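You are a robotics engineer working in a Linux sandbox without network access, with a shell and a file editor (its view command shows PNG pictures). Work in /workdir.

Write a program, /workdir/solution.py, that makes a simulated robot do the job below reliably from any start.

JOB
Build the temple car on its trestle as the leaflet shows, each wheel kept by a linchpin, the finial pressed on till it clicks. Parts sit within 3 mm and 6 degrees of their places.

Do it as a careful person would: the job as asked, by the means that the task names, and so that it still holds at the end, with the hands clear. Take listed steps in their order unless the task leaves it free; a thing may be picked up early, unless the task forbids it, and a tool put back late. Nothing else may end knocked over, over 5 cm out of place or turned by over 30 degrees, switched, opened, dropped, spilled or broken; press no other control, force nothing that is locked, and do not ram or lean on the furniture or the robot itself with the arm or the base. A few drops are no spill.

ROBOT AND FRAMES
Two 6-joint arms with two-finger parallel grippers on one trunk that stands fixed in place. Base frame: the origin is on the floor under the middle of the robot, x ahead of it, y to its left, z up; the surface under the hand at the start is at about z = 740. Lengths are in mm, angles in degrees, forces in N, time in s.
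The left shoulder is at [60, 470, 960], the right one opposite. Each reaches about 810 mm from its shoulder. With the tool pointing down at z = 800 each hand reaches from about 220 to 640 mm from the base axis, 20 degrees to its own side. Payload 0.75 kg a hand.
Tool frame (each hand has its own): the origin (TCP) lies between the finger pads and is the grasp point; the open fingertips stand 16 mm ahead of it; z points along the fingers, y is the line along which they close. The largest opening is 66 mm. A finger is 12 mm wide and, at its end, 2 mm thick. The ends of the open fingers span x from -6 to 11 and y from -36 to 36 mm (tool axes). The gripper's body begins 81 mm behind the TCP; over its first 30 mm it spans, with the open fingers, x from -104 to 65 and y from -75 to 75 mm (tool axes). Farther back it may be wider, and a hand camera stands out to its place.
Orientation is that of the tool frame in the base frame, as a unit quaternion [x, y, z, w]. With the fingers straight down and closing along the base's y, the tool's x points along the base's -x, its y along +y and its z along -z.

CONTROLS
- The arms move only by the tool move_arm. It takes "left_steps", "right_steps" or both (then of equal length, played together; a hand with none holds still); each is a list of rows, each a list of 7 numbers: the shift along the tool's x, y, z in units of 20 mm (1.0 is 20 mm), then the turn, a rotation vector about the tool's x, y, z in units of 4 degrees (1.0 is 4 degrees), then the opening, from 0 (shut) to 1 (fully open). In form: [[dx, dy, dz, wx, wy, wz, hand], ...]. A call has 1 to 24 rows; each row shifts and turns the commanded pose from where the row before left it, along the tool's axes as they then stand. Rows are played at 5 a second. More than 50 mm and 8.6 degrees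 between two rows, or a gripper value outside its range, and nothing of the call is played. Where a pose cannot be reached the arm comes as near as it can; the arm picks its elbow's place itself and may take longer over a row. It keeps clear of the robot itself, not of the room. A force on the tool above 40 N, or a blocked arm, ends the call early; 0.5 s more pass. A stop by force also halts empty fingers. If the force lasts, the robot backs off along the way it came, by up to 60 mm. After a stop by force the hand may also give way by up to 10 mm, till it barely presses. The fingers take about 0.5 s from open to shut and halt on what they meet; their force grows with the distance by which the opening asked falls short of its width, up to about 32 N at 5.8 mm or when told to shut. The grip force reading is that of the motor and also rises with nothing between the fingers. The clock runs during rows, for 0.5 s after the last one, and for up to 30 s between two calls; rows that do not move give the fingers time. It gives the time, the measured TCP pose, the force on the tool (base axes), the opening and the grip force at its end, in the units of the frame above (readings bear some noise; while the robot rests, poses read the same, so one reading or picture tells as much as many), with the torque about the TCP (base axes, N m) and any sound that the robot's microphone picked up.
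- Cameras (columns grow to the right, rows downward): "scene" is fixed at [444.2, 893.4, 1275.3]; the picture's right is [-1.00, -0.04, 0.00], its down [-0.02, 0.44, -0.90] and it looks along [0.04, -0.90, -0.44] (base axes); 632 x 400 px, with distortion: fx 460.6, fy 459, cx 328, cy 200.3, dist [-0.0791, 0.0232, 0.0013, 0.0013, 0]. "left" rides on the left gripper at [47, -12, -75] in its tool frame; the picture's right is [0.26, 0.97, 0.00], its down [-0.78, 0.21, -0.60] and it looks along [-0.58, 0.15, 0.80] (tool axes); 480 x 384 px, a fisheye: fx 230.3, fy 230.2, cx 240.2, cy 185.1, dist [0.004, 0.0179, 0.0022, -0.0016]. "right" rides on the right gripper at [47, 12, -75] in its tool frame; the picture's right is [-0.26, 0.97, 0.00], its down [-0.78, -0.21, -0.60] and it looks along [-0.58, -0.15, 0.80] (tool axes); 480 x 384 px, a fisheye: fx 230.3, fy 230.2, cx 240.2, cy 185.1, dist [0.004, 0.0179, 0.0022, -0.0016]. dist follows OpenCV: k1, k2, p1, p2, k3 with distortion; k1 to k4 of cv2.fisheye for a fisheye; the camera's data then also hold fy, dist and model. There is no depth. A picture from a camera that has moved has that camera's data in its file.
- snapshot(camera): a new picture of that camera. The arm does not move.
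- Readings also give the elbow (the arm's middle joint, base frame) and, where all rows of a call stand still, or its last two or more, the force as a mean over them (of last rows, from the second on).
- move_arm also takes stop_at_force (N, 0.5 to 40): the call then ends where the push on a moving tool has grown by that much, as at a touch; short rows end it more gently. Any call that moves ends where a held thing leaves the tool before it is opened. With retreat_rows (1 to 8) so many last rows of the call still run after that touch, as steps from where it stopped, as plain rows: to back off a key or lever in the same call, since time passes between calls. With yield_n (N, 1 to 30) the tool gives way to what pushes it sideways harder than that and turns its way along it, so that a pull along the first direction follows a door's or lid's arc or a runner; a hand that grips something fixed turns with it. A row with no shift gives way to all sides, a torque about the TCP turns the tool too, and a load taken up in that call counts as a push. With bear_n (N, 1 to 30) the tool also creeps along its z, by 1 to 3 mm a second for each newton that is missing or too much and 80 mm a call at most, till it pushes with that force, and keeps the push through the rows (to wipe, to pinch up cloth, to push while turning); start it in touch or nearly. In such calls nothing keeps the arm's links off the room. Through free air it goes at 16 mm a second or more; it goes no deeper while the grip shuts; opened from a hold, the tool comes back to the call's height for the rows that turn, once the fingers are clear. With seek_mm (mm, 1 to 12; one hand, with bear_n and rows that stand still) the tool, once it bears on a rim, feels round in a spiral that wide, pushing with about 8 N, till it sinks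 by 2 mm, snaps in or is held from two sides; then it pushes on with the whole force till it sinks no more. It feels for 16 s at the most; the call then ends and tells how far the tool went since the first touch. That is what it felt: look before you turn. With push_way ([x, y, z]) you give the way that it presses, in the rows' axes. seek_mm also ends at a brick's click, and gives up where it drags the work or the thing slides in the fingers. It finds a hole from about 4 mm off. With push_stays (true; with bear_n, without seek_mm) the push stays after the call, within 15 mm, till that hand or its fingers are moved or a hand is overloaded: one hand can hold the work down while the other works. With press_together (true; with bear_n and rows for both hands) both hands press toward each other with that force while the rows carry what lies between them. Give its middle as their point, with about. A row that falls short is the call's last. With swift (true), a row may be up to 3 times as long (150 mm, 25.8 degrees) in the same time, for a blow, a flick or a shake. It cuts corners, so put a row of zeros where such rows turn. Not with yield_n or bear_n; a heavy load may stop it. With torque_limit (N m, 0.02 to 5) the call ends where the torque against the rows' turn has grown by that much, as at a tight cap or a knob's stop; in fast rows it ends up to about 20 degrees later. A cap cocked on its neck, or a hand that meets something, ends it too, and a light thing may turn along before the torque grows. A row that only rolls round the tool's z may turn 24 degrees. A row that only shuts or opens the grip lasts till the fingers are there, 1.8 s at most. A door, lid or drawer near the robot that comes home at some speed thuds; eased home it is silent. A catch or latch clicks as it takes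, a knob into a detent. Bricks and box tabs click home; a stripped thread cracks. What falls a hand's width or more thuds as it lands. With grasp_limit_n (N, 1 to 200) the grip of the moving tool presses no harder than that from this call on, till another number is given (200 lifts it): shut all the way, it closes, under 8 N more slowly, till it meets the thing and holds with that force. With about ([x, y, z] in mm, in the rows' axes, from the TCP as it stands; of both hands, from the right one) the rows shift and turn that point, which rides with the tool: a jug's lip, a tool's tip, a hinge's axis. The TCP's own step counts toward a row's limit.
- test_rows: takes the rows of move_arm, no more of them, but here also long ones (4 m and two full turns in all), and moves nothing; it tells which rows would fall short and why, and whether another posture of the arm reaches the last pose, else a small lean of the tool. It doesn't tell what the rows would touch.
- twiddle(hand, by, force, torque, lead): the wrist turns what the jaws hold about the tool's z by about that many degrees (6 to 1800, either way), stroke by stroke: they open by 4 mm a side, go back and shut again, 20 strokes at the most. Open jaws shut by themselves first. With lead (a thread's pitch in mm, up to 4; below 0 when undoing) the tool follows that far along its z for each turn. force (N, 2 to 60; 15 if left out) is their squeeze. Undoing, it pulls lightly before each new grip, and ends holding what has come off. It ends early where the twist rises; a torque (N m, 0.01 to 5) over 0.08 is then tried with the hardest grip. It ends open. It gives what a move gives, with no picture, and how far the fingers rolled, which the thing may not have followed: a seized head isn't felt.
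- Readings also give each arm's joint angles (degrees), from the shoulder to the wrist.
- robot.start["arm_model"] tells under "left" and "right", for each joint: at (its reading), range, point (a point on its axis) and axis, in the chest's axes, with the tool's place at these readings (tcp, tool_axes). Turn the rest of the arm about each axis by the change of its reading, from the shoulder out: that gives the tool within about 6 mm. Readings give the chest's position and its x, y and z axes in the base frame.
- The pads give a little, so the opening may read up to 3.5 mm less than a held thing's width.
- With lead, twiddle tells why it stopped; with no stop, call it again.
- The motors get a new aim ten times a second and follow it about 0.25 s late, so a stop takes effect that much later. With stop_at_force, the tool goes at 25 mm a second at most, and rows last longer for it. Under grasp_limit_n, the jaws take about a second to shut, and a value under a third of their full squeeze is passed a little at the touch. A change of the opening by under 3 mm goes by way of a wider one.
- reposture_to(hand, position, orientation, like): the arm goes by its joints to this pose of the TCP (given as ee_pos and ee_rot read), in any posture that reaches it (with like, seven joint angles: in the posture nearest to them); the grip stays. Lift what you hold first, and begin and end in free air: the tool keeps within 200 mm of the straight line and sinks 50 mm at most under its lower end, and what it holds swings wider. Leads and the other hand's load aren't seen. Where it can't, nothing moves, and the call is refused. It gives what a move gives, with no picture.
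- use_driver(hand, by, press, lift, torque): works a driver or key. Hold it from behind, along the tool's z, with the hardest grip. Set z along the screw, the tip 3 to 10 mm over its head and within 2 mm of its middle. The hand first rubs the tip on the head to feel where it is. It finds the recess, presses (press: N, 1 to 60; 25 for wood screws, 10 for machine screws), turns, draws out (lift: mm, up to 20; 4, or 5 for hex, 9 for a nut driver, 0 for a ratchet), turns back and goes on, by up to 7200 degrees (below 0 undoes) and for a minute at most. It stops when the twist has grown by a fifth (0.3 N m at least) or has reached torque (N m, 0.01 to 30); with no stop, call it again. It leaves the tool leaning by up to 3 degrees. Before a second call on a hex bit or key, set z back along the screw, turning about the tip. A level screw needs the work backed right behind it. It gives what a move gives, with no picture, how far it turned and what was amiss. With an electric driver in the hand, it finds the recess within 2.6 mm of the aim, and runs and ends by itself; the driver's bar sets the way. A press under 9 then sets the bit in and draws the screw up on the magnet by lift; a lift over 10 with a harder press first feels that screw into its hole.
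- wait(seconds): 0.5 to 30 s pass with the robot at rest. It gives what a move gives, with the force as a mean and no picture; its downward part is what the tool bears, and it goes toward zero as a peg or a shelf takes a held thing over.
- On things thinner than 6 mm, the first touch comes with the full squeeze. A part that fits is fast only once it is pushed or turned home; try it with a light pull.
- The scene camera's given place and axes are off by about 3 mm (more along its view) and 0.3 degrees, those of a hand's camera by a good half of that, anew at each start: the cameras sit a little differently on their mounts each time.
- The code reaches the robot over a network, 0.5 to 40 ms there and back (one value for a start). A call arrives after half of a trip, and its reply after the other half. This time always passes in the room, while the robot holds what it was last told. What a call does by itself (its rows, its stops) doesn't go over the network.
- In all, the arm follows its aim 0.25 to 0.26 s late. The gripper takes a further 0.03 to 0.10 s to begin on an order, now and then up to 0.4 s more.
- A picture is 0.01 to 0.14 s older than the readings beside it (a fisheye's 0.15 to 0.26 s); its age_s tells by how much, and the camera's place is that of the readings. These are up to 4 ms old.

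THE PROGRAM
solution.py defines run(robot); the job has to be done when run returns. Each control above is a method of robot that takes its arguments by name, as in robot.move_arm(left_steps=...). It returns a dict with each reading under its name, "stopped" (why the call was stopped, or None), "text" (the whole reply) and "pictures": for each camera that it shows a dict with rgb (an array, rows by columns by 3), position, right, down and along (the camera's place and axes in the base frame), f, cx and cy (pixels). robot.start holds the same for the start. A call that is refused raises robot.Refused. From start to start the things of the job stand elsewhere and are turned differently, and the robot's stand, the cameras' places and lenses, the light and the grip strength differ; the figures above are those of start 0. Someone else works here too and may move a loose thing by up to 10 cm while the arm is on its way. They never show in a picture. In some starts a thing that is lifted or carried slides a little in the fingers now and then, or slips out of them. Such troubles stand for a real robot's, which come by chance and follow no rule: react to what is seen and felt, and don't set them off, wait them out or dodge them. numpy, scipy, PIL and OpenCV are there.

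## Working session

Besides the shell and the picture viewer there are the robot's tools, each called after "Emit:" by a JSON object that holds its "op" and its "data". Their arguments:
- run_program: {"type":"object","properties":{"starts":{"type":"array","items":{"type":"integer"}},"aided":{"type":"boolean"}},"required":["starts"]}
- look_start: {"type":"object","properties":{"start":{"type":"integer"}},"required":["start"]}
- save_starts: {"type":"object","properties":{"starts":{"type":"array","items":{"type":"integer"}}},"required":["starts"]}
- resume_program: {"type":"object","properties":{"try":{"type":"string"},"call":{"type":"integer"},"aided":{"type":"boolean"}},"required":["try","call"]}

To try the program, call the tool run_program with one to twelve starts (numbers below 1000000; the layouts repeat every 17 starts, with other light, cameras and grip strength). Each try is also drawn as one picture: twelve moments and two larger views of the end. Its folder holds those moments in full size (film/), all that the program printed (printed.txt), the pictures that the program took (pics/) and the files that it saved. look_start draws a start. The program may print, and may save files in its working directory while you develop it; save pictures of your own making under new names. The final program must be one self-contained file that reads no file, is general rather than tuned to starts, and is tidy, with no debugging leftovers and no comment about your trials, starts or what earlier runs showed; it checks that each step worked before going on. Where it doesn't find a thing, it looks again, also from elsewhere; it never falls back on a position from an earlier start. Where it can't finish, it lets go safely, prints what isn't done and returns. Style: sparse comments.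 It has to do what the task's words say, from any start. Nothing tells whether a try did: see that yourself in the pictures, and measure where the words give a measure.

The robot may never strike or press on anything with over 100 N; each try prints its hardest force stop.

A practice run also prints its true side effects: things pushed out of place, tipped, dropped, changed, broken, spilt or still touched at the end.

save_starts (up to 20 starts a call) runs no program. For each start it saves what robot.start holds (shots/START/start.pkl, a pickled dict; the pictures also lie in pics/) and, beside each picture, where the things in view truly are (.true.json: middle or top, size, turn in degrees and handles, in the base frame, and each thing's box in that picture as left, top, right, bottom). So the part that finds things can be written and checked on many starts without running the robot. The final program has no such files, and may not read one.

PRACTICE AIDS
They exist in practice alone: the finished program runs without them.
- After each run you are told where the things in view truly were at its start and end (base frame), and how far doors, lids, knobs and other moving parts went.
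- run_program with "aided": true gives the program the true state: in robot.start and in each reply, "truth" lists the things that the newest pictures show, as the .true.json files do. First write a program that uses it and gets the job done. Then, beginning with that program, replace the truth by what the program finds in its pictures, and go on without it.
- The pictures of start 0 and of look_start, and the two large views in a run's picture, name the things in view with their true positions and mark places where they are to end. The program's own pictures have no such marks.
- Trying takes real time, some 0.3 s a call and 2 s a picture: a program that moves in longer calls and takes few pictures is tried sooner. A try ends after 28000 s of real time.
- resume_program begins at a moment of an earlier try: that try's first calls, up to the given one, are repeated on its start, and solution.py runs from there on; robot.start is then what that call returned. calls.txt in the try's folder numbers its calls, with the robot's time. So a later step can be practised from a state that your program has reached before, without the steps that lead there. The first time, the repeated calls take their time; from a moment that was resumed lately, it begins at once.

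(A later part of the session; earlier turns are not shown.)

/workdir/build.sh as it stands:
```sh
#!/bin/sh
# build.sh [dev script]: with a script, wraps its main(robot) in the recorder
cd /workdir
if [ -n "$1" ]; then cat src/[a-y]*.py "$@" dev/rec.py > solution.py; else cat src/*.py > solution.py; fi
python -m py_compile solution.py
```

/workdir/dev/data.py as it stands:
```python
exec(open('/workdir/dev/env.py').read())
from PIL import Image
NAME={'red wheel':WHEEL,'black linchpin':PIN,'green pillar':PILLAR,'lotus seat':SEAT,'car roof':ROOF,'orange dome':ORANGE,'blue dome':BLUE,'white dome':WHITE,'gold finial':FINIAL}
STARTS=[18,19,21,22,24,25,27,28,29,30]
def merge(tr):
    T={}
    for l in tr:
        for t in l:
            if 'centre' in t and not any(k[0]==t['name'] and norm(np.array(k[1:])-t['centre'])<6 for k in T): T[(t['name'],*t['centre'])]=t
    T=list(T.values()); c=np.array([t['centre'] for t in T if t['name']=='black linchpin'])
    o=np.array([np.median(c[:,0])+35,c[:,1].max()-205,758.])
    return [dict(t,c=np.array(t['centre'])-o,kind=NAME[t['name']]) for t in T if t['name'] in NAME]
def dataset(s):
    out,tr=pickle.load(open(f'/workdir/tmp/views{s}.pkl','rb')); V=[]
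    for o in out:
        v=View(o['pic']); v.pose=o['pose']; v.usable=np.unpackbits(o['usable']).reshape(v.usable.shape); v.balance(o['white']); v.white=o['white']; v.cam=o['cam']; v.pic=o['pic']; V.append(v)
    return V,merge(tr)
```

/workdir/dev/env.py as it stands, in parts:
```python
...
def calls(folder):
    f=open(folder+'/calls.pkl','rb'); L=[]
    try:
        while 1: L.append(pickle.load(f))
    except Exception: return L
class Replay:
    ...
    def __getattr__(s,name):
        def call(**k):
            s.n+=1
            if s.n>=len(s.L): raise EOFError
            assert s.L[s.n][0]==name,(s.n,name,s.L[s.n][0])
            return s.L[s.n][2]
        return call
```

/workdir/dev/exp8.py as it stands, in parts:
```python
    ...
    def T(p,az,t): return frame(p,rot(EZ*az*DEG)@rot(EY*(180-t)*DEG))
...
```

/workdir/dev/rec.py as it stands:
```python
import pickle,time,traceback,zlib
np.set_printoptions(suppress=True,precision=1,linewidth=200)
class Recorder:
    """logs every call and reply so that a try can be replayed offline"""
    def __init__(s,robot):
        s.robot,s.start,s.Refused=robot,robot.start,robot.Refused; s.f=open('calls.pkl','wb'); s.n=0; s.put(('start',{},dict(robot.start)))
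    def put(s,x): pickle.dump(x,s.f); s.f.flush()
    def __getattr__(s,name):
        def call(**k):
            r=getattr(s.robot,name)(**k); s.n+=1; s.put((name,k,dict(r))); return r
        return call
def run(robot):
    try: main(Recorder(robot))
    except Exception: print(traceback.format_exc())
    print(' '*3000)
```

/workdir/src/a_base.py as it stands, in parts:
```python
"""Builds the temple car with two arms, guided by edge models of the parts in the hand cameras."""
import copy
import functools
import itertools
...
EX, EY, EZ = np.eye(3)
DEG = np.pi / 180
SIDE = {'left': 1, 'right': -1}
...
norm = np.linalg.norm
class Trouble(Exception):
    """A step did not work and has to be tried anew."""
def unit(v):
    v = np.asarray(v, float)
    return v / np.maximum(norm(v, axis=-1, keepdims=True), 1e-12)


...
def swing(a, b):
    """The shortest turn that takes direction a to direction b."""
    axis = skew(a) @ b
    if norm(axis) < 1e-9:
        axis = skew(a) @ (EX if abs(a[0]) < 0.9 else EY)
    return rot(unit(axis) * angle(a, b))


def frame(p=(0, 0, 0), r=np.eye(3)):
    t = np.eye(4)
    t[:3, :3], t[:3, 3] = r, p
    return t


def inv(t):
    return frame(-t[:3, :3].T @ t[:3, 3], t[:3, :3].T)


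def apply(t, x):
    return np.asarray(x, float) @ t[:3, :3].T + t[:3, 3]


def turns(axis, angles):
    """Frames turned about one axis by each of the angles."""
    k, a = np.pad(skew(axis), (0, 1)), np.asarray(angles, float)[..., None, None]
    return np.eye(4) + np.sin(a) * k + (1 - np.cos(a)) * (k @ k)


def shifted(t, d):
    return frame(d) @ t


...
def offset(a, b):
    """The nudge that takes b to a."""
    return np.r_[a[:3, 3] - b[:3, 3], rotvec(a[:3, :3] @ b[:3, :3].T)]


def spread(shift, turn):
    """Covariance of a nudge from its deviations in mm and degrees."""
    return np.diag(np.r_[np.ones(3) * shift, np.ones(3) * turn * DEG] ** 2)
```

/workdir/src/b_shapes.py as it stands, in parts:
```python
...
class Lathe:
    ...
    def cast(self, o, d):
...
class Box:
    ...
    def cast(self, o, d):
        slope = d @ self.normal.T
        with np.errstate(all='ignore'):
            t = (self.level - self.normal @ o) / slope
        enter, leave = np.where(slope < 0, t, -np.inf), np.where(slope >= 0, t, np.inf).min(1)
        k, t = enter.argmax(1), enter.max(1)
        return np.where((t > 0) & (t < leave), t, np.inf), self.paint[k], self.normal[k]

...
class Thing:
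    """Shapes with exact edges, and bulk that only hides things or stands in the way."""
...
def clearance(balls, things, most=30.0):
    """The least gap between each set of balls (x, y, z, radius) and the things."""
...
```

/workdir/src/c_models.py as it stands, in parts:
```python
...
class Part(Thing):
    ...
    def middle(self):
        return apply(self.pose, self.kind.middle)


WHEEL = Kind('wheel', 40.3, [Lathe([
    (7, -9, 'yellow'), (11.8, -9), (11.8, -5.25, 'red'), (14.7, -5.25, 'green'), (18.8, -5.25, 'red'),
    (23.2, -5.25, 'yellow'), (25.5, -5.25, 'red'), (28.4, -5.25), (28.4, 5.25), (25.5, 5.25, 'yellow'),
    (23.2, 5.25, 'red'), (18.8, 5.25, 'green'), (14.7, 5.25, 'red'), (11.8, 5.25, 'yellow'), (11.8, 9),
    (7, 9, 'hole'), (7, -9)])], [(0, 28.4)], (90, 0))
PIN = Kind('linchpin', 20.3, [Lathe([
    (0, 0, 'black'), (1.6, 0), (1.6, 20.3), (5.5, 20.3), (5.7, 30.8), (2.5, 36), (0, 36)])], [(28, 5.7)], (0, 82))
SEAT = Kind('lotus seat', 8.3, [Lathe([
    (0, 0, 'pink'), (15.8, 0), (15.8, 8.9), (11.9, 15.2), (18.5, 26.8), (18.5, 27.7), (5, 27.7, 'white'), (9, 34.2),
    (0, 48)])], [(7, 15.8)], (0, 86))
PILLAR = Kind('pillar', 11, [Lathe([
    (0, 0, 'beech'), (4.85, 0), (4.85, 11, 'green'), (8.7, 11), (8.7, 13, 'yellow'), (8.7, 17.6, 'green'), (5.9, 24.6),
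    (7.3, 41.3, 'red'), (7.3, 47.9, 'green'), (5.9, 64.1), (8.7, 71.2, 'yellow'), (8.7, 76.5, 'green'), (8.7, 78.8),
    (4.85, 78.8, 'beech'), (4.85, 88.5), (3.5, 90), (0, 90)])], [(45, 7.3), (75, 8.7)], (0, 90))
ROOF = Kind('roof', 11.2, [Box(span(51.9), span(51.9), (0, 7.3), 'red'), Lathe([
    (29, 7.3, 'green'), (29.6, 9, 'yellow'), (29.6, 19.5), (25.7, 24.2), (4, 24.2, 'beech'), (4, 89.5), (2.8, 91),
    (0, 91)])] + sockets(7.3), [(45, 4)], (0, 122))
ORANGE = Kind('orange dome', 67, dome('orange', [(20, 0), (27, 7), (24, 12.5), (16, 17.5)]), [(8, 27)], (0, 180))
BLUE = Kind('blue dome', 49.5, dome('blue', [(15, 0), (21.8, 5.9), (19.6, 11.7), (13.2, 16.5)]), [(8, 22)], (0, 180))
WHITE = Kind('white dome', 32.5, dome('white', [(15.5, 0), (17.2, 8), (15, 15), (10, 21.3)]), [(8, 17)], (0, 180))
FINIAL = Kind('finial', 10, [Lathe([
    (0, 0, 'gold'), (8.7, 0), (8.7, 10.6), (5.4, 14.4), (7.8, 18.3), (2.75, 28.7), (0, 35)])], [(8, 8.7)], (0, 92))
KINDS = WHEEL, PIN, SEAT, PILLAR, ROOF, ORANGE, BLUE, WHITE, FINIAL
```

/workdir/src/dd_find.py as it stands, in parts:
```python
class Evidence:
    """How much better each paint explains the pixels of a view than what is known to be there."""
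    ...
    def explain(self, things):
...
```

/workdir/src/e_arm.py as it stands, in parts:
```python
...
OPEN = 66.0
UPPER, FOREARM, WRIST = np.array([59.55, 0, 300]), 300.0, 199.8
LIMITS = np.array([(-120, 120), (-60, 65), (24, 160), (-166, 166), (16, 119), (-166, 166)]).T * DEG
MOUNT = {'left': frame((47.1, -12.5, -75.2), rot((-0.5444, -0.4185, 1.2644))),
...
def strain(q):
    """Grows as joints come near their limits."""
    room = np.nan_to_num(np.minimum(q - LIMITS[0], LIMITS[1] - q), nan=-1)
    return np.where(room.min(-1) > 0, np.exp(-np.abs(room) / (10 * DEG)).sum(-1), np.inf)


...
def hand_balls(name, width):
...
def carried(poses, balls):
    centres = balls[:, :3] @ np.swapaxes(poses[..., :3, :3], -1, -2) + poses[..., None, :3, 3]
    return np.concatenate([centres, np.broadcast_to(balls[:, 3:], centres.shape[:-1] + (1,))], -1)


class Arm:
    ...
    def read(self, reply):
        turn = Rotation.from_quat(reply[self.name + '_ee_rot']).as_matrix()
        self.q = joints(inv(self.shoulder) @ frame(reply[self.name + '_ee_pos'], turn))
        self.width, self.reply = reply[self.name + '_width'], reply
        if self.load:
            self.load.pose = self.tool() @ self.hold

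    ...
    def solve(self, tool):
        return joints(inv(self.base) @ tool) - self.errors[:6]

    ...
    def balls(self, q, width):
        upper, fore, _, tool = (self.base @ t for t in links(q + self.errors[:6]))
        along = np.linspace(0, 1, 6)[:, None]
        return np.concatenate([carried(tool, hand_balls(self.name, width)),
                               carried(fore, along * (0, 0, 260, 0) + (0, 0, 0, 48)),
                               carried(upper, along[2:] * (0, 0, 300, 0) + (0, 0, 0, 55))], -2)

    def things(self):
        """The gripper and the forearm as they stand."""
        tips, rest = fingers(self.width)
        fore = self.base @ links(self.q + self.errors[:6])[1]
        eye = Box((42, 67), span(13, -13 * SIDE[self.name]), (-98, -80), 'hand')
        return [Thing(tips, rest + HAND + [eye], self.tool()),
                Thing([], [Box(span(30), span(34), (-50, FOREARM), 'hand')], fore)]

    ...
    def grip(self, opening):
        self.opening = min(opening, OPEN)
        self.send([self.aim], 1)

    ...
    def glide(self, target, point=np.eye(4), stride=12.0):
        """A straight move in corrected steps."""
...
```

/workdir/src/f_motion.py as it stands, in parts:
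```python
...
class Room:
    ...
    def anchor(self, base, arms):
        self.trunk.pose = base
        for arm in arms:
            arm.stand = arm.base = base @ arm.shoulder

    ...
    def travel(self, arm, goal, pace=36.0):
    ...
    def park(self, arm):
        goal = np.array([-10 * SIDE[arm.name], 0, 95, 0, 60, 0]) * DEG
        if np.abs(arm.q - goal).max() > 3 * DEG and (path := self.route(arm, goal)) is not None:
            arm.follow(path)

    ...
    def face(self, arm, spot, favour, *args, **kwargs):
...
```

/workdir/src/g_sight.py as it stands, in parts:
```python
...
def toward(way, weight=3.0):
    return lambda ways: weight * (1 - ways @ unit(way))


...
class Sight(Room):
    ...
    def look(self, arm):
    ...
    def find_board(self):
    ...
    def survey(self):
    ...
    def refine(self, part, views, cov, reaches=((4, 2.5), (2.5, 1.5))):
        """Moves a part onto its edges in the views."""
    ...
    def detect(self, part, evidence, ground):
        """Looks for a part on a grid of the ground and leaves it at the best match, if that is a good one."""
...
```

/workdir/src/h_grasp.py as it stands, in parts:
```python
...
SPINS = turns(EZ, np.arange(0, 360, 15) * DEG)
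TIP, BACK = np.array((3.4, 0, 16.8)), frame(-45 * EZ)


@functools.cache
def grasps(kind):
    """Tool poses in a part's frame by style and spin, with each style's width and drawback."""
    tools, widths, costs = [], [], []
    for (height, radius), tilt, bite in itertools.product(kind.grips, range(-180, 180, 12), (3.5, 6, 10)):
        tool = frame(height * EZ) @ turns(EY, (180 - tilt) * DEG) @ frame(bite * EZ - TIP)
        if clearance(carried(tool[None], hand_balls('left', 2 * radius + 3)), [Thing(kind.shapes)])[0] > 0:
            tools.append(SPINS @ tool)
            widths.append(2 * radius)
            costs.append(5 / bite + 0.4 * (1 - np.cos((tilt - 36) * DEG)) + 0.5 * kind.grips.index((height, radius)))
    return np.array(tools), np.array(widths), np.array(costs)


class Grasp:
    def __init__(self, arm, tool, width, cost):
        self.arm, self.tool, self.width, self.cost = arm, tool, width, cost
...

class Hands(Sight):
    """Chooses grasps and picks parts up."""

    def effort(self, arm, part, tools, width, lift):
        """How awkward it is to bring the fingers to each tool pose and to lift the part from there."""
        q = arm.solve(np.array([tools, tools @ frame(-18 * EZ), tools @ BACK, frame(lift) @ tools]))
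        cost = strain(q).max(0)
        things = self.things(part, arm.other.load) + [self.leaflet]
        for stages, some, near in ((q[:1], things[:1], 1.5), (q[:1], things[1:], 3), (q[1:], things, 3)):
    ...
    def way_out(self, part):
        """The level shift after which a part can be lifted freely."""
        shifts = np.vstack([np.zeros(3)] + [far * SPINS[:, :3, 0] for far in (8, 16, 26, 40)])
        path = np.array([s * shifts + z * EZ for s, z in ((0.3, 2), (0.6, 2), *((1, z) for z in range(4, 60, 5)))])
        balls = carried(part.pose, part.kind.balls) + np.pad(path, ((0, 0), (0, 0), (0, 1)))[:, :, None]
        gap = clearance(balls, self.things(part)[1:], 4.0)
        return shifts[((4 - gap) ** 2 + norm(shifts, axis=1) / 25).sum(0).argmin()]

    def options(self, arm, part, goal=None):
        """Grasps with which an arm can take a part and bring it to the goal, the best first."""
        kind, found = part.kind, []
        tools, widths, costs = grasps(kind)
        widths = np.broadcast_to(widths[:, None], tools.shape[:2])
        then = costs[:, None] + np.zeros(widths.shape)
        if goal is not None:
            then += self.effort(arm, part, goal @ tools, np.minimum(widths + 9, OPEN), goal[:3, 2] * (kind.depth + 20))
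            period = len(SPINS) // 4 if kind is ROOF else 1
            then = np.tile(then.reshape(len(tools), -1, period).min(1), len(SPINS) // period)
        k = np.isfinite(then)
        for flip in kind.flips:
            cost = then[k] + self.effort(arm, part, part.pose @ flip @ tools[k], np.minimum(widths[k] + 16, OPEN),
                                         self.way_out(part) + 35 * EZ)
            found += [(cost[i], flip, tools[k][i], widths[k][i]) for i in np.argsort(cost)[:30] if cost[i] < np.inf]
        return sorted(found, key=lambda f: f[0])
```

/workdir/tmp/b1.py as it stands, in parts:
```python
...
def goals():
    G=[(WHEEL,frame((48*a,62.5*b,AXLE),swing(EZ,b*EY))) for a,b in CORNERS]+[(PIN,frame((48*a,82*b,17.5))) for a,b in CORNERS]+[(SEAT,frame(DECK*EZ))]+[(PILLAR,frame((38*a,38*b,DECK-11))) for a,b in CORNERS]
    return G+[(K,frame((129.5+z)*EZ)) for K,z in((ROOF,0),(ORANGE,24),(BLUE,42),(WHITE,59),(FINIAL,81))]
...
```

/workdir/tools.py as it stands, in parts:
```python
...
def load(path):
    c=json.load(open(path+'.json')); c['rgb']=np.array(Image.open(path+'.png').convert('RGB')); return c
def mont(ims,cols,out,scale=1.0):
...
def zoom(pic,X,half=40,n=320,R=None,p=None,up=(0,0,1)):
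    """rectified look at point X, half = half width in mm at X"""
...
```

```bash
cd /workdir && cat > tmp/b3.py <<'E'
__name__='x'; exec(open('tmp/b1.py').read())
class R: start=pickle.load(open('shots/0/start.pkl','rb'))
for off in((0,100),(50,0)):
  w=Hands(R); w.anchor(frame((-514-off[0],-48-off[1],-758)),w.arms); K,g=goals()[1]; g=shifted(g,-1*EY)
  tools=np.array([turns(EZ,np.arange(0,360,5)*DEG)@frame(h*EZ)@turns(EY,(180-t)*DEG)@frame(b*EZ-TIP) for h in(0,3) for t in range(-120,120,4) for b in(4,)]).reshape(-1,4,4)
  for a in w.arms:
    q=a.solve(g@tools); q2=a.solve(shifted(g,-55*EY)@tools); k=np.isfinite(q+q2).all(1); q=q[k]; q2=q2[k]; T=(g@tools)[k]
    b=a.balls(q,66.)*(1,1,1,1.15); g0=clearance(b,[w.board]); g1=clearance(b,[w.car]); g2=clearance(b,[w.trunk,w.leaflet]); 
    for i in np.argsort(np.maximum(q[:,1],q2[:,1])+9*(np.min([g0,g1,g2],0)<0.5))[:40:8]: print(a.name,(q[i]/DEG).round(1),(q2[i,1:3]/DEG).round(1),g0[i].round(1),g1[i].round(1),T[i][:3,2],T[i][:3,0])
E
python tmp/b3.py
```

```text
left [ -36.5   44.6   90.7 -164.     7.8   49.2] [49.6 79.8] -13.0 -28.3 [ 0.61 -0.5  -0.61] [-0.35 -0.87  0.35]
left [-39.   44.9  91.9 154.6  12.5  90.9] [50.  80.6] -15.1 -30.7 [ 0.69 -0.44 -0.58] [-0.34 -0.9   0.28]
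left [-39.2  44.7  88.5 135.7   5.1 -72.4] [50.2 76.7] -8.7 -29.5 [ 0.64 -0.44 -0.64] [ 0.31  0.9  -0.31]
left [-40.1  45.2  90.8 149.   12.1 -84.2] [50.5 79.1] -13.1 -29.4 [ 0.69 -0.44 -0.58] [ 0.34  0.9  -0.28]
left [ -36.6   44.9   83.2  -15.3    9.7 -104.2] [50.7 71.2] -4.8 -21.0 [ 0.52 -0.44 -0.74] [-0.25 -0.9   0.36]
right [ 47.8  66.2  43.8  -3.3  19.4 127.7] [56.4 64.3] 4.0 1.6 [ 0.53  0.56 -0.64] [-0.36  0.83  0.43]
right [ 46.   67.8  40.2  15.2  23.2 112.3] [57.5 61.5] 6.8 7.7 [ 0.45  0.62 -0.65] [-0.35  0.79  0.5 ]
right [ 47.1  69.   36.4   4.   27.5 123.4] [57.6 59.8] 6.9 6.0 [ 0.48  0.56 -0.68] [-0.32  0.83  0.46]
right [ 45.1  70.5  33.2  17.5  31.2 113.3] [58.6 57.5] 9.1 7.6 [ 0.39  0.62 -0.68] [-0.31  0.79  0.53]
right [ 41.6  72.   33.5  46.5  32.7 -90.7] [61.  56.3] 3.1 7.6 [ 0.27  0.77 -0.58] [ 0.32 -0.64 -0.69]
left [-43.7  62.6  60.6 128.3  11.5 120.7] [73.2 37.9] -27.7 -33.7 [ 0.75 -0.5  -0.43] [-0.43 -0.87  0.25]
left [-45.7  64.   60.1 123.1  19.3 127. ] [75.2 36.1] -34.6 -35.9 [ 0.81 -0.44 -0.38] [-0.4  -0.9   0.19]
left [-46.3  64.3  59.1 120.3  19.4 -50.3] [76.3 33.6] -33.3 -37.2 [ 0.81 -0.44 -0.38] [ 0.4   0.9  -0.19]
left [-46.5  66.9  60.9 139.   30.  115.5] [77.6 37.5] -32.4 -47.0 [ 0.87 -0.44 -0.23] [-0.42 -0.9   0.11]
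left [-47.2  67.3  59.9 137.1  29.9 -62.8] [78.6 35.2] -31.6 -42.5 [ 0.87 -0.44 -0.23] [ 0.42  0.9  -0.11]
right [36.9 58.3 60.3 33.6 13.4 84.7] [52.3 73. ] 4.0 1.6 [ 0.53  0.56 -0.64] [-0.36  0.83  0.43]
right [ 38.   59.8  53.2  13.1  22.9 -71.6] [52.7 67.8] 7.0 7.0 [ 0.5   0.5  -0.71] [ 0.29 -0.87 -0.41]
right [ 38.7  60.2  51.8   2.6  25.4 118.5] [52.8 67. ] 7.2 5.8 [ 0.52  0.44 -0.74] [-0.25  0.9   0.36]
right [35.4 61.2 50.7 27.2 28.2 96.5] [54.2 65. ] 9.2 10.4 [ 0.41  0.56 -0.72] [-0.28  0.83  0.48]
right [34.4 61.6 51.3 38.  27.7 86. ] [55.  65.1] 9.1 7.6 [ 0.39  0.62 -0.68] [-0.31  0.79  0.53]
```

```bash
cd /workdir && sed -i 's/(-60, 65), (24, 160)/(-60, 70.3), (24, 160)/' src/e_arm.py && python - <<'E'
s=open('src/h_grasp.py').read()
a=s.index("SPINS = "); b=s.index("class Hands")
s=s[:a]+'''TIP, BACK = np.array((3.4, 0, 16.8)), frame(-45 * EZ)
Grasp = collections.namedtuple('Grasp', 'cost arm part flip tool width')


@functools.cache
def grasps(kind, count):
    """Tool poses in a part's frame by style and spin, with each style's width and drawback."""
    tools, widths, costs = [], [], []
    for (height, radius), tilt, bite in itertools.product(kind.grips, circle(count * 5 // 4), (3.5, 6, 10)):
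        tool = frame(height * EZ) @ turns(EY, np.pi - tilt) @ frame(bite * EZ - TIP)
        if clearance(carried(tool[None], hand_balls('left', 2 * radius + 3)), [Thing(kind.shapes)])[0] > 0:
            tools.append(turns(EZ, circle(count)) @ tool)
            widths.append([2 * radius] * count)
            costs.append([5 / bite - 0.4 * np.cos(tilt - 0.6) + 0.5 * kind.grips.index((height, radius))] * count)
    return np.array(tools), np.array(widths), np.array(costs) + 0.4


'''+s[b:]
s=s.replace("far * SPINS[:, :3, 0]","far * turns(EZ, circle(16))[:, :3, 0]")
a=s.index("    def options")
s=s[:a]+'''    def options(self, arm, part, goal=None, count=24):
        """Grasps with which an arm can take a part and bring it to the goal, the best first."""
        kind, found = part.kind, []
        tools, widths, then = grasps(kind, count)
        if goal is not None:
            lift = goal[:3, 2] * (kind.depth + 20)
            then = then + self.effort(arm, part, goal @ tools, np.minimum(widths + 9, OPEN), lift)
            period = count // 4 if kind is ROOF else 1
            then = np.tile(then.reshape(len(tools), -1, period).min(1), count // period)
        tools, widths, then = (a[np.isfinite(then)] for a in (tools, widths, then))
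        lift = self.way_out(part) + 35 * EZ
        for flip in kind.flips:
            cost = then + self.effort(arm, part, part.pose @ flip @ tools, np.minimum(widths + 16, OPEN), lift)
            found += [Grasp(cost[i], arm, part, flip, tools[i], widths[i]) for i in np.flatnonzero(cost < np.inf)]
        return sorted(found, key=lambda grasp: grasp.cost)

    def pick(self, grasp):
        _, arm, part, flip, tool, width = grasp
        part.pose = part.pose @ flip
        arm.opening = arm.width = min(width + 16, OPEN)
        self.travel(arm, arm.solve(part.pose @ tool @ BACK))
        before = part.pose
        fit = self.refine(part, [self.look(arm)], spread((2, 2, 0.3), 2))
        print('before grasp', part.kind.name, offset(part.pose, before) / np.repeat((1, DEG), 3), fit.share)
        arm.glide(part.pose @ tool @ frame(-12 * EZ))
        arm.glide(part.pose @ tool, stride=4)
        arm.grip(width + 2)
        arm.grip(0)
        print('gripped', width, arm.width, arm.miss[:3])
        if not -5.5 < arm.width - width < 3:
            raise Trouble(f'the fingers missed the {part.kind.name}')
        shift = self.way_out(part)
        arm.load, arm.hold = part, inv(arm.tool()) @ part.pose
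        if shift.any():
            arm.glide(shifted(arm.tool(), 3 * EZ))
            arm.glide(shifted(arm.tool(arm.want), shift), stride=8)
        arm.glide(shifted(arm.tool(arm.want), 35 * EZ))


'''
open('src/h_grasp.py','w').write(s)
s=open('src/a_base.py').read()
s=s.replace("import copy\n","import collections\nimport copy\n").replace("def shifted(","def circle(count):\n    return np.arange(count) * 2 * np.pi / count\n\n\ndef shifted(")
open('src/a_base.py','w').write(s)
s=open('src/g_sight.py').read()
s=s.rstrip()+'''

    def find(self, parts, views):
        """Looks for these parts in the views, the boldest first."""
        ground = np.stack(np.meshgrid(np.arange(-256, 200, 4.0), np.arange(-540, 541, 4), 0, indexing='ij'), -1)[:, :, 0]
        rays = unit(ground.reshape(-1, 3) - 1e5 * EZ)
        ground[..., 2] = (1e5 + cast([self.board], 1e5 * EZ, rays)[0] * rays[:, 2]).reshape(ground.shape[:2])
        evidence = [Evidence(view).explain(self.things(*parts) + [self.leaflet]) for view in views]
        for part in parts:
            self.detect(part, evidence, ground)
            for e in evidence if part.pose is not None else ():
                e.explain([part])


'''
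open('src/g_sight.py','w').write(s)
E
cat > dev/exp9.py <<'E'
def main(robot):
    w=Hands(robot); w.find_board(); V=w.survey()
    w.parts=[Part(K,frame((x,y*sg,3))) for K,x,ys in((PIN,-35,(160,205)),(PILLAR,55,(155,210))) for y in ys for sg in(1,-1)]
    new=[Part(K) for K in (ROOF,ORANGE,BLUE,SEAT,WHEEL,WHEEL,WHEEL,WHEEL,FINIAL,WHITE)]; w.parts+=new
    for K in(ORANGE,BLUE,WHITE): K.rests=(0,)
    w.find(new,V); f=new[-2].middle
    jobs=min([((-48,-308),(PIN,PILLAR,WHEEL)),((-46,-358),(SEAT,ORANGE)),((-96,-245),(BLUE,FINIAL)),((-65,-301),(WHITE,ROOF))],key=lambda j:norm(f[:2]-j[0]))[1]
    out=[]
    for K in jobs:
        for p in w.parts:
            if p.kind is K and K in(ORANGE,BLUE,WHITE): p.pose=frame(p.middle*(1,1,0))
        g=min((o for p in w.parts if p.kind is K and p.pose is not None for a in w.arms for o in w.options(a,p)[:1]),key=lambda o:o.cost); a,b,p=g.arm,g.arm.other,g.part
        w.park(b); w.pick(g); up=a.tool(a.want); S=[]
        def shot(arm):
            v=w.look(arm); S.append(dict(pic=dict(arm.robot.last['pictures'][arm.name]),pose=v.pose,part=p.pose,tool=a.tool(),width=a.width,white=arm.white,own=arm is a,hands=[(x.tool(),x.width) for x in w.arms]))
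        shot(a); sg=SIDE[a.name]
        for roll in (0,130):
            T=frame((-70,0,200),swing(EZ,unit((0.45,-sg,-0.25)))); q=a.solve(T); q[5]=roll*DEG
            a.busy=False; w.travel(a,q); a.busy=True; shot(a)
            for d in ((0,-sg,.2),(-1,-.6*sg,.3),(0,-.3*sg,1)):
                if w.face(b,p.middle,toward(d,8),(150,165,190)): shot(b)
            w.park(b)
        a.busy=False; out.append((K.name,S)); pickle.dump(out,open('shots.pkl','wb'))
        w.travel(a,a.solve(up)); a.glide(shifted(up,-12*EZ),stride=4); a.glide(shifted(up,-34*EZ),stride=2); print('back',a.miss[:3]); a.grip(g.width+12); a.load=None; a.glide(a.tool(a.want)@BACK); w.look(a)
E
sed -i 's/s.n+=1; s.put((name,k,dict(r))); return r/s.n+=1; s.last=r; s.put((name,k,dict(r))); return r/' dev/rec.py; sed -i 's/            return s.L\[s.n\]\[2\]/            s.last=s.L[s.n][2]; return s.last/' dev/env.py; ./build.sh dev/exp9.py; python - <<'E'
__name__='x'; exec(open('tmp/b1.py').read())
class R: start=pickle.load(open('shots/0/start.pkl','rb'))
w=Hands(R); w.anchor(frame((-514,-98,-758)),w.arms)
w.parts=[Part([K for K in KINDS if K.name==n][0],p) for n,p in pickle.load(open(f'tmp/parts24.pkl','rb'))]
print([len(w.options(a,w.parts[0])) for a in w.arms])
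for a in w.arms:
    sg=SIDE[a.name]; print(a.solve(frame((-70,0,200),swing(EZ,unit((0.45,-sg,-0.25)))))/DEG)
E
```

```text
[283, 0]
[ -32.59   19.66  117.53 -129.98   44.14 -146.51]
[ 52.08  39.31  81.12 141.32  21.67 147.78]
```

```bash
cd /workdir && python - <<'E'
s=open('dev/exp9.py').read()
s=s.replace("T=frame((-70,0,200),swing(EZ,unit((0.45,-sg,-0.25)))); q=a.solve(T); q[5]=roll*DEG","q=np.array([a.solve(frame((-70,0,200),swing(EZ,unit((x,-sg,-0.25))))) for x in(0.1,0.3,0.5)]); q[:,5]=roll*DEG; q=q[strain(q).argmin()]")
open('dev/exp9.py','w').write(s)
E
./build.sh dev/exp9.py
```

```text
(no output)
```

Emit:
{"op": "run_program", "data": {"starts": [19,22,24,27], "aided": true}}

```text
start 19: the program ran to its end; ended at 160 s after 94 calls; force stops 0; side effects: none; picture: runs/014_start19/film.png
truly, at the start (base frame, mm): red wheel middle [321.0, 248.0, 786.0], turned -173.0 degrees; black linchpin middle [479.0, 308.0, 779.0], turned -90.0 degrees; red wheel middle [361.0, 407.0, 786.0], turned 7.0 degrees; black linchpin middle [479.0, 353.0, 779.0], turned -90.0 degrees; red wheel middle [349.0, 42.0, 786.0], turned -17.0 degrees; black linchpin middle [479.0, -12.0, 779.0], turned -90.0 degrees; red wheel middle [357.0, -59.0, 787.0], turned 154.0 degrees; black linchpin middle [479.0, -57.0, 779.0], turned -90.0 degrees; green pillar middle [569.0, 303.0, 806.0], turned -90.0 degrees; green pillar middle [569.0, 358.0, 806.0], turned -90.0 degrees; green pillar middle [569.0, -7.0, 806.0], turned -90.0 degrees; green pillar middle [569.0, -62.0, 806.0], turned -90.0 degrees; lotus seat middle [356.0, 320.0, 782.0], turned 75.0 degrees; car roof middle [544.0, 473.0, 812.0], turned -90.0 degrees; orange dome middle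 [596.0, -246.0, 767.0], turned 144.0 degrees; blue dome middle [417.0, 31.0, 766.0], turned 60.0 degrees
truly, at the end (base frame, mm): red wheel middle [321.0, 248.0, 786.0], turned -173.0 degrees; black linchpin middle [479.0, 308.0, 779.0], turned -90.0 degrees; red wheel middle [361.0, 407.0, 786.0], turned 7.0 degrees; black linchpin middle [479.0, 353.0, 779.0], turned -90.0 degrees; red wheel middle [349.0, 42.0, 786.0], turned -17.0 degrees; black linchpin middle [479.0, -12.0, 779.0], turned -90.0 degrees; red wheel middle [357.0, -59.0, 787.0], turned 154.0 degrees; black linchpin middle [479.0, -57.0, 779.0], turned -90.0 degrees; green pillar middle [569.0, 303.0, 806.0], turned -90.0 degrees; green pillar middle [569.0, 358.0, 806.0], turned -90.0 degrees; green pillar middle [569.0, -7.0, 806.0], turned -90.0 degrees; green pillar middle [569.0, -62.0, 806.0], turned -90.0 degrees; lotus seat middle [356.0, 320.0, 782.0], turned 75.0 degrees; car roof middle [544.0, 473.0, 812.0], turned -90.0 degrees; orange dome middle [596.0, -246.0, 767.0], turned 144.0 degrees; blue dome middle [417.0, 32.0, 766.0], turned 59.0 degrees

start 22: the program ran to its end; ended at 232 s after 142 calls; force stops 0; side effects: none; picture: runs/014_start22/film.png
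truly, at the start (base frame, mm): red wheel middle [408.0, 8.0, 786.0], turned -4.0 degrees; black linchpin middle [479.0, 108.0, 779.0], turned -90.0 degrees; red wheel middle [333.0, 134.0, 786.0], turned 86.0 degrees; black linchpin middle [479.0, 153.0, 779.0], turned -90.0 degrees; red wheel middle [319.0, -240.0, 786.0], turned 111.0 degrees; black linchpin middle [479.0, -212.0, 779.0], turned -90.0 degrees; red wheel middle [293.0, -312.0, 768.0], turned 21.0 degrees; black linchpin middle [479.0, -257.0, 779.0], turned -90.0 degrees; green pillar middle [569.0, 103.0, 806.0], turned -90.0 degrees; green pillar middle [569.0, 158.0, 806.0], turned -90.0 degrees; green pillar middle [569.0, -207.0, 806.0], turned -90.0 degrees; green pillar middle [569.0, -262.0, 806.0], turned -90.0 degrees; lotus seat middle [337.0, 258.0, 782.0], turned 140.0 degrees; car roof middle [544.0, 273.0, 812.0], turned -90.0 degrees; orange dome middle [529.0, -418.0, 767.0], turned -68.0 degrees; blue dome middle [296.0, -138.0, 758.0], turned 49.0 degrees
truly, at the end (base frame, mm): red wheel middle [408.0, 8.0, 786.0], turned -4.0 degrees; black linchpin middle [479.0, 108.0, 779.0], turned -90.0 degrees; red wheel middle [333.0, 134.0, 786.0], turned 86.0 degrees; black linchpin middle [479.0, 153.0, 779.0], turned -90.0 degrees; red wheel middle [319.0, -240.0, 786.0], turned 111.0 degrees; black linchpin middle [479.0, -212.0, 779.0], turned -90.0 degrees; red wheel middle [293.0, -312.0, 768.0], turned 21.0 degrees; black linchpin middle [479.0, -257.0, 779.0], turned -90.0 degrees; green pillar middle [569.0, 103.0, 806.0], turned -90.0 degrees; green pillar middle [569.0, 158.0, 806.0], turned -90.0 degrees; green pillar middle [569.0, -207.0, 806.0], turned -90.0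 degrees; green pillar middle [569.0, -262.0, 806.0], turned -90.0 degrees; lotus seat middle [337.0, 257.0, 782.0], turned 140.0 degrees; car roof middle [544.0, 273.0, 812.0], turned -90.0 degrees; orange dome middle [530.0, -418.0, 767.0], turned -67.0 degrees; blue dome middle [296.0, -138.0, 758.0], turned 49.0 degrees

start 24: the program ran to its end; ended at 338 s after 196 calls; force stops 0; side effects: none; picture: runs/014_start24/film.png
truly, at the start (base frame, mm): red wheel middle [350.0, 156.0, 786.0], turned -81.0 degrees; black linchpin middle [479.0, 258.0, 779.0], turned -90.0 degrees; red wheel middle [331.0, 299.0, 786.0], turned 111.0 degrees; black linchpin middle [479.0, 303.0, 779.0], turned -90.0 degrees; red wheel middle [321.0, 11.0, 786.0], turned 76.0 degrees; black linchpin middle [479.0, -62.0, 779.0], turned -90.0 degrees; red wheel middle [426.0, -89.0, 786.0], turned -28.0 degrees; black linchpin middle [479.0, -107.0, 779.0], turned -90.0 degrees; green pillar middle [569.0, 253.0, 806.0], turned -90.0 degrees; green pillar middle [569.0, 308.0, 806.0], turned -90.0 degrees; green pillar middle [569.0, -57.0, 806.0], turned -90.0 degrees; green pillar middle [569.0, -112.0, 806.0], turned -90.0 degrees; lotus seat middle [358.0, 108.0, 782.0], turned 91.0 degrees; car roof middle [544.0, 423.0, 812.0], turned -90.0 degrees; orange dome middle [517.0, 7.0, 767.0], turned 145.0 degrees; blue dome middle [305.0, -119.0, 761.0], turned 27.0 degrees
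truly, at the end (base frame, mm): red wheel middle [349.0, 152.0, 787.0], turned -81.0 degrees; black linchpin middle [479.0, 258.0, 779.0], turned -90.0 degrees; red wheel middle [331.0, 299.0, 786.0], turned 111.0 degrees; black linchpin middle [479.0, 303.0, 779.0], turned -90.0 degrees; red wheel middle [321.0, 11.0, 786.0], turned 76.0 degrees; black linchpin middle [479.0, -62.0, 779.0], turned -90.0 degrees; red wheel middle [426.0, -89.0, 786.0], turned -28.0 degrees; black linchpin middle [479.0, -107.0, 779.0], turned -90.0 degrees; green pillar middle [569.0, 253.0, 806.0], turned -90.0 degrees; green pillar middle [568.0, 308.0, 806.0], turned -90.0 degrees; green pillar middle [569.0, -57.0, 806.0], turned -90.0 degrees; green pillar middle [569.0, -112.0, 806.0], turned -90.0 degrees; lotus seat middle [358.0, 108.0, 782.0], turned 91.0 degrees; car roof middle [544.0, 423.0, 812.0], turned -90.0 degrees; orange dome middle [517.0, 7.0, 767.0], turned 145.0 degrees; blue dome middle [305.0, -119.0, 761.0], turned 27.0 degrees

start 27: the program ran to its end; ended at 147 s after 85 calls; force stops 0; side effects: none; picture: runs/014_start27/film.png
truly, at the start (base frame, mm): red wheel middle [331.0, 149.0, 786.0], turned -69.0 degrees; black linchpin middle [479.0, 208.0, 779.0], turned -90.0 degrees; red wheel middle [412.0, 301.0, 786.0], turned 100.0 degrees; black linchpin middle [479.0, 253.0, 779.0], turned -90.0 degrees; red wheel middle [371.0, -12.0, 786.0], turned -62.0 degrees; black linchpin middle [479.0, -112.0, 779.0], turned -90.0 degrees; red wheel middle [389.0, -135.0, 786.0], turned 121.0 degrees; black linchpin middle [479.0, -157.0, 779.0], turned -90.0 degrees; green pillar middle [569.0, 203.0, 806.0], turned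 -90.0 degrees; green pillar middle [569.0, 258.0, 806.0], turned -90.0 degrees; green pillar middle [569.0, -107.0, 806.0], turned -90.0 degrees; green pillar middle [569.0, -162.0, 806.0], turned -90.0 degrees; lotus seat middle [629.0, 245.0, 782.0], turned 136.0 degrees; car roof middle [544.0, 373.0, 812.0], turned -90.0 degrees; orange dome middle [643.0, -334.0, 763.0], turned -129.0 degrees; blue dome middle [643.0, -192.0, 761.0], turned 47.0 degrees
truly, at the end (base frame, mm): red wheel middle [331.0, 149.0, 786.0], turned -69.0 degrees; black linchpin middle [479.0, 208.0, 779.0], turned -90.0 degrees; red wheel middle [412.0, 301.0, 786.0], turned 100.0 degrees; black linchpin middle [479.0, 253.0, 779.0], turned -90.0 degrees; red wheel middle [371.0, -12.0, 786.0], turned -62.0 degrees; black linchpin middle [479.0, -112.0, 779.0], turned -90.0 degrees; red wheel middle [389.0, -135.0, 786.0], turned 121.0 degrees; black linchpin middle [479.0, -157.0, 779.0], turned -90.0 degrees; green pillar middle [569.0, 203.0, 806.0], turned -90.0 degrees; green pillar middle [569.0, 258.0, 806.0], turned -90.0 degrees; green pillar middle [569.0, -107.0, 806.0], turned -90.0 degrees; green pillar middle [569.0, -162.0, 806.0], turned -90.0 degrees; lotus seat middle [629.0, 245.0, 782.0], turned 136.0 degrees; car roof middle [544.0, 373.0, 812.0], turned -90.0 degrees; orange dome middle [643.0, -334.0, 763.0], turned -129.0 degrees; blue dome middle [643.0, -192.0, 761.0], turned 47.0 degrees
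```

```bash
cd /workdir; for s in 19 22 24 27; do echo == $s; cat runs/014_start$s/printed.txt | cut -c1-210 | grep -v '^\s*$' | grep -v '^    [~^ ]*$'| tail -14; done
```

```text
== 19
before grasp blue dome [ 0.4  0.2  0.2  0.5 -1.4  0.1] 0.8013834045014084
gripped 44 42.1 [ 0.4  0.7 -0.5]
back [ 0.2 -1.   0.9]
before grasp finial [0. 0. 0. 0. 0. 0.] 0.0
gripped 17.4 0.0 [2.2 2.1 3.2]
Traceback (most recent call last):
  File "solution.py", line 1272, in run
    try: main(Recorder(robot))
  File "solution.py", line 1248, in main
    w.park(b); w.pick(g); up=a.tool(a.want); S=[]
  File "solution.py", line 1227, in pick
    raise Trouble(f'the fingers missed the {part.kind.name}')
<run_path>.Trouble: the fingers missed the finial
== 22
before grasp lotus seat [-0.4  0.3  0.2 -0.1  0.6  0.1] 0.72080612331274
gripped 31.6 30.6 [ 0.3 -0.6  0.6]
back [-0.4 -0.4  0.1]
before grasp orange dome [ 0.7 -1.4 -0.2 -2.3 -0.6 -0. ] 0.8675499959194775
gripped 54 52.0 [ 0.1 -0.6  0.2]
back [-1.   0.1  0.3]
== 24
before grasp linchpin [ 0.2  0.2 -0.  -0.7 -0.4  0. ] 0.9991873725327582
gripped 11.4 10.5 [-0.3  0.4 -0.1]
back [ 0.4  0.3 -0.1]
before grasp pillar [-0.2  0.6 -0.1 -0.   0.2 -0. ] 0.7665179427104416
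gripped 14.6 13.3 [-0.4  0.3 -0.1]
back [0.4 0.6 1. ]
before grasp wheel [-0.1 -0.   0.1 -0.6 -0.  -0.2] 0.833061100461357
gripped 56.8 56.1 [ 0.5 -0.4 -0.4]
back [-1.4  2.1 -1.8]
== 27
before grasp white dome [ 0.6 -0.3  0.  -0.3 -0.3  0. ] 0.9617638127164881
gripped 34 32.8 [ 0.5 -0.3  0.3]
back [1.  0.4 0.1]
Traceback (most recent call last):
  File "solution.py", line 1272, in run
    try: main(Recorder(robot))
  File "solution.py", line 1248, in main
    w.park(b); w.pick(g); up=a.tool(a.want); S=[]
  File "solution.py", line 1217, in pick
    self.travel(arm, arm.solve(part.pose @ tool @ BACK))
  File "solution.py", line 985, in travel
    raise Trouble(f'no free way for the {arm.name} arm')
<run_path>.Trouble: no free way for the left arm
```

```bash
cd /workdir && cat > tmp/c1.py <<'E'
exec(open('/workdir/dev/data.py').read())
ims=[]
for s in (24,22,19,27):
    for name,S in pickle.load(open(f'runs/014_start{s}/shots.pkl','rb')):
        K=[K for K in KINDS if K.name==name][0]
        for d in (S[1:]*2)[:8]:
            ims.append(zoom(d['pic'],apply(d['part'],K.middle),max(K.radius,K.high-K.middle[2])*1.25+3,196,d['pose'][:3,:3],d['pose'][:3,3],d['part'][:3,2]))
mont(ims,8,'tmp/a.png')
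L=calls('runs/014_start19'); P=[r['pictures'][k['camera']]['rgb'][::-1,::-1] for n,k,r in L if n=='snapshot']
mont([P[11],P[-2],P[-1]],3,'tmp/b.png')
E
python tmp/c1.py
```

```text
(no output)
```

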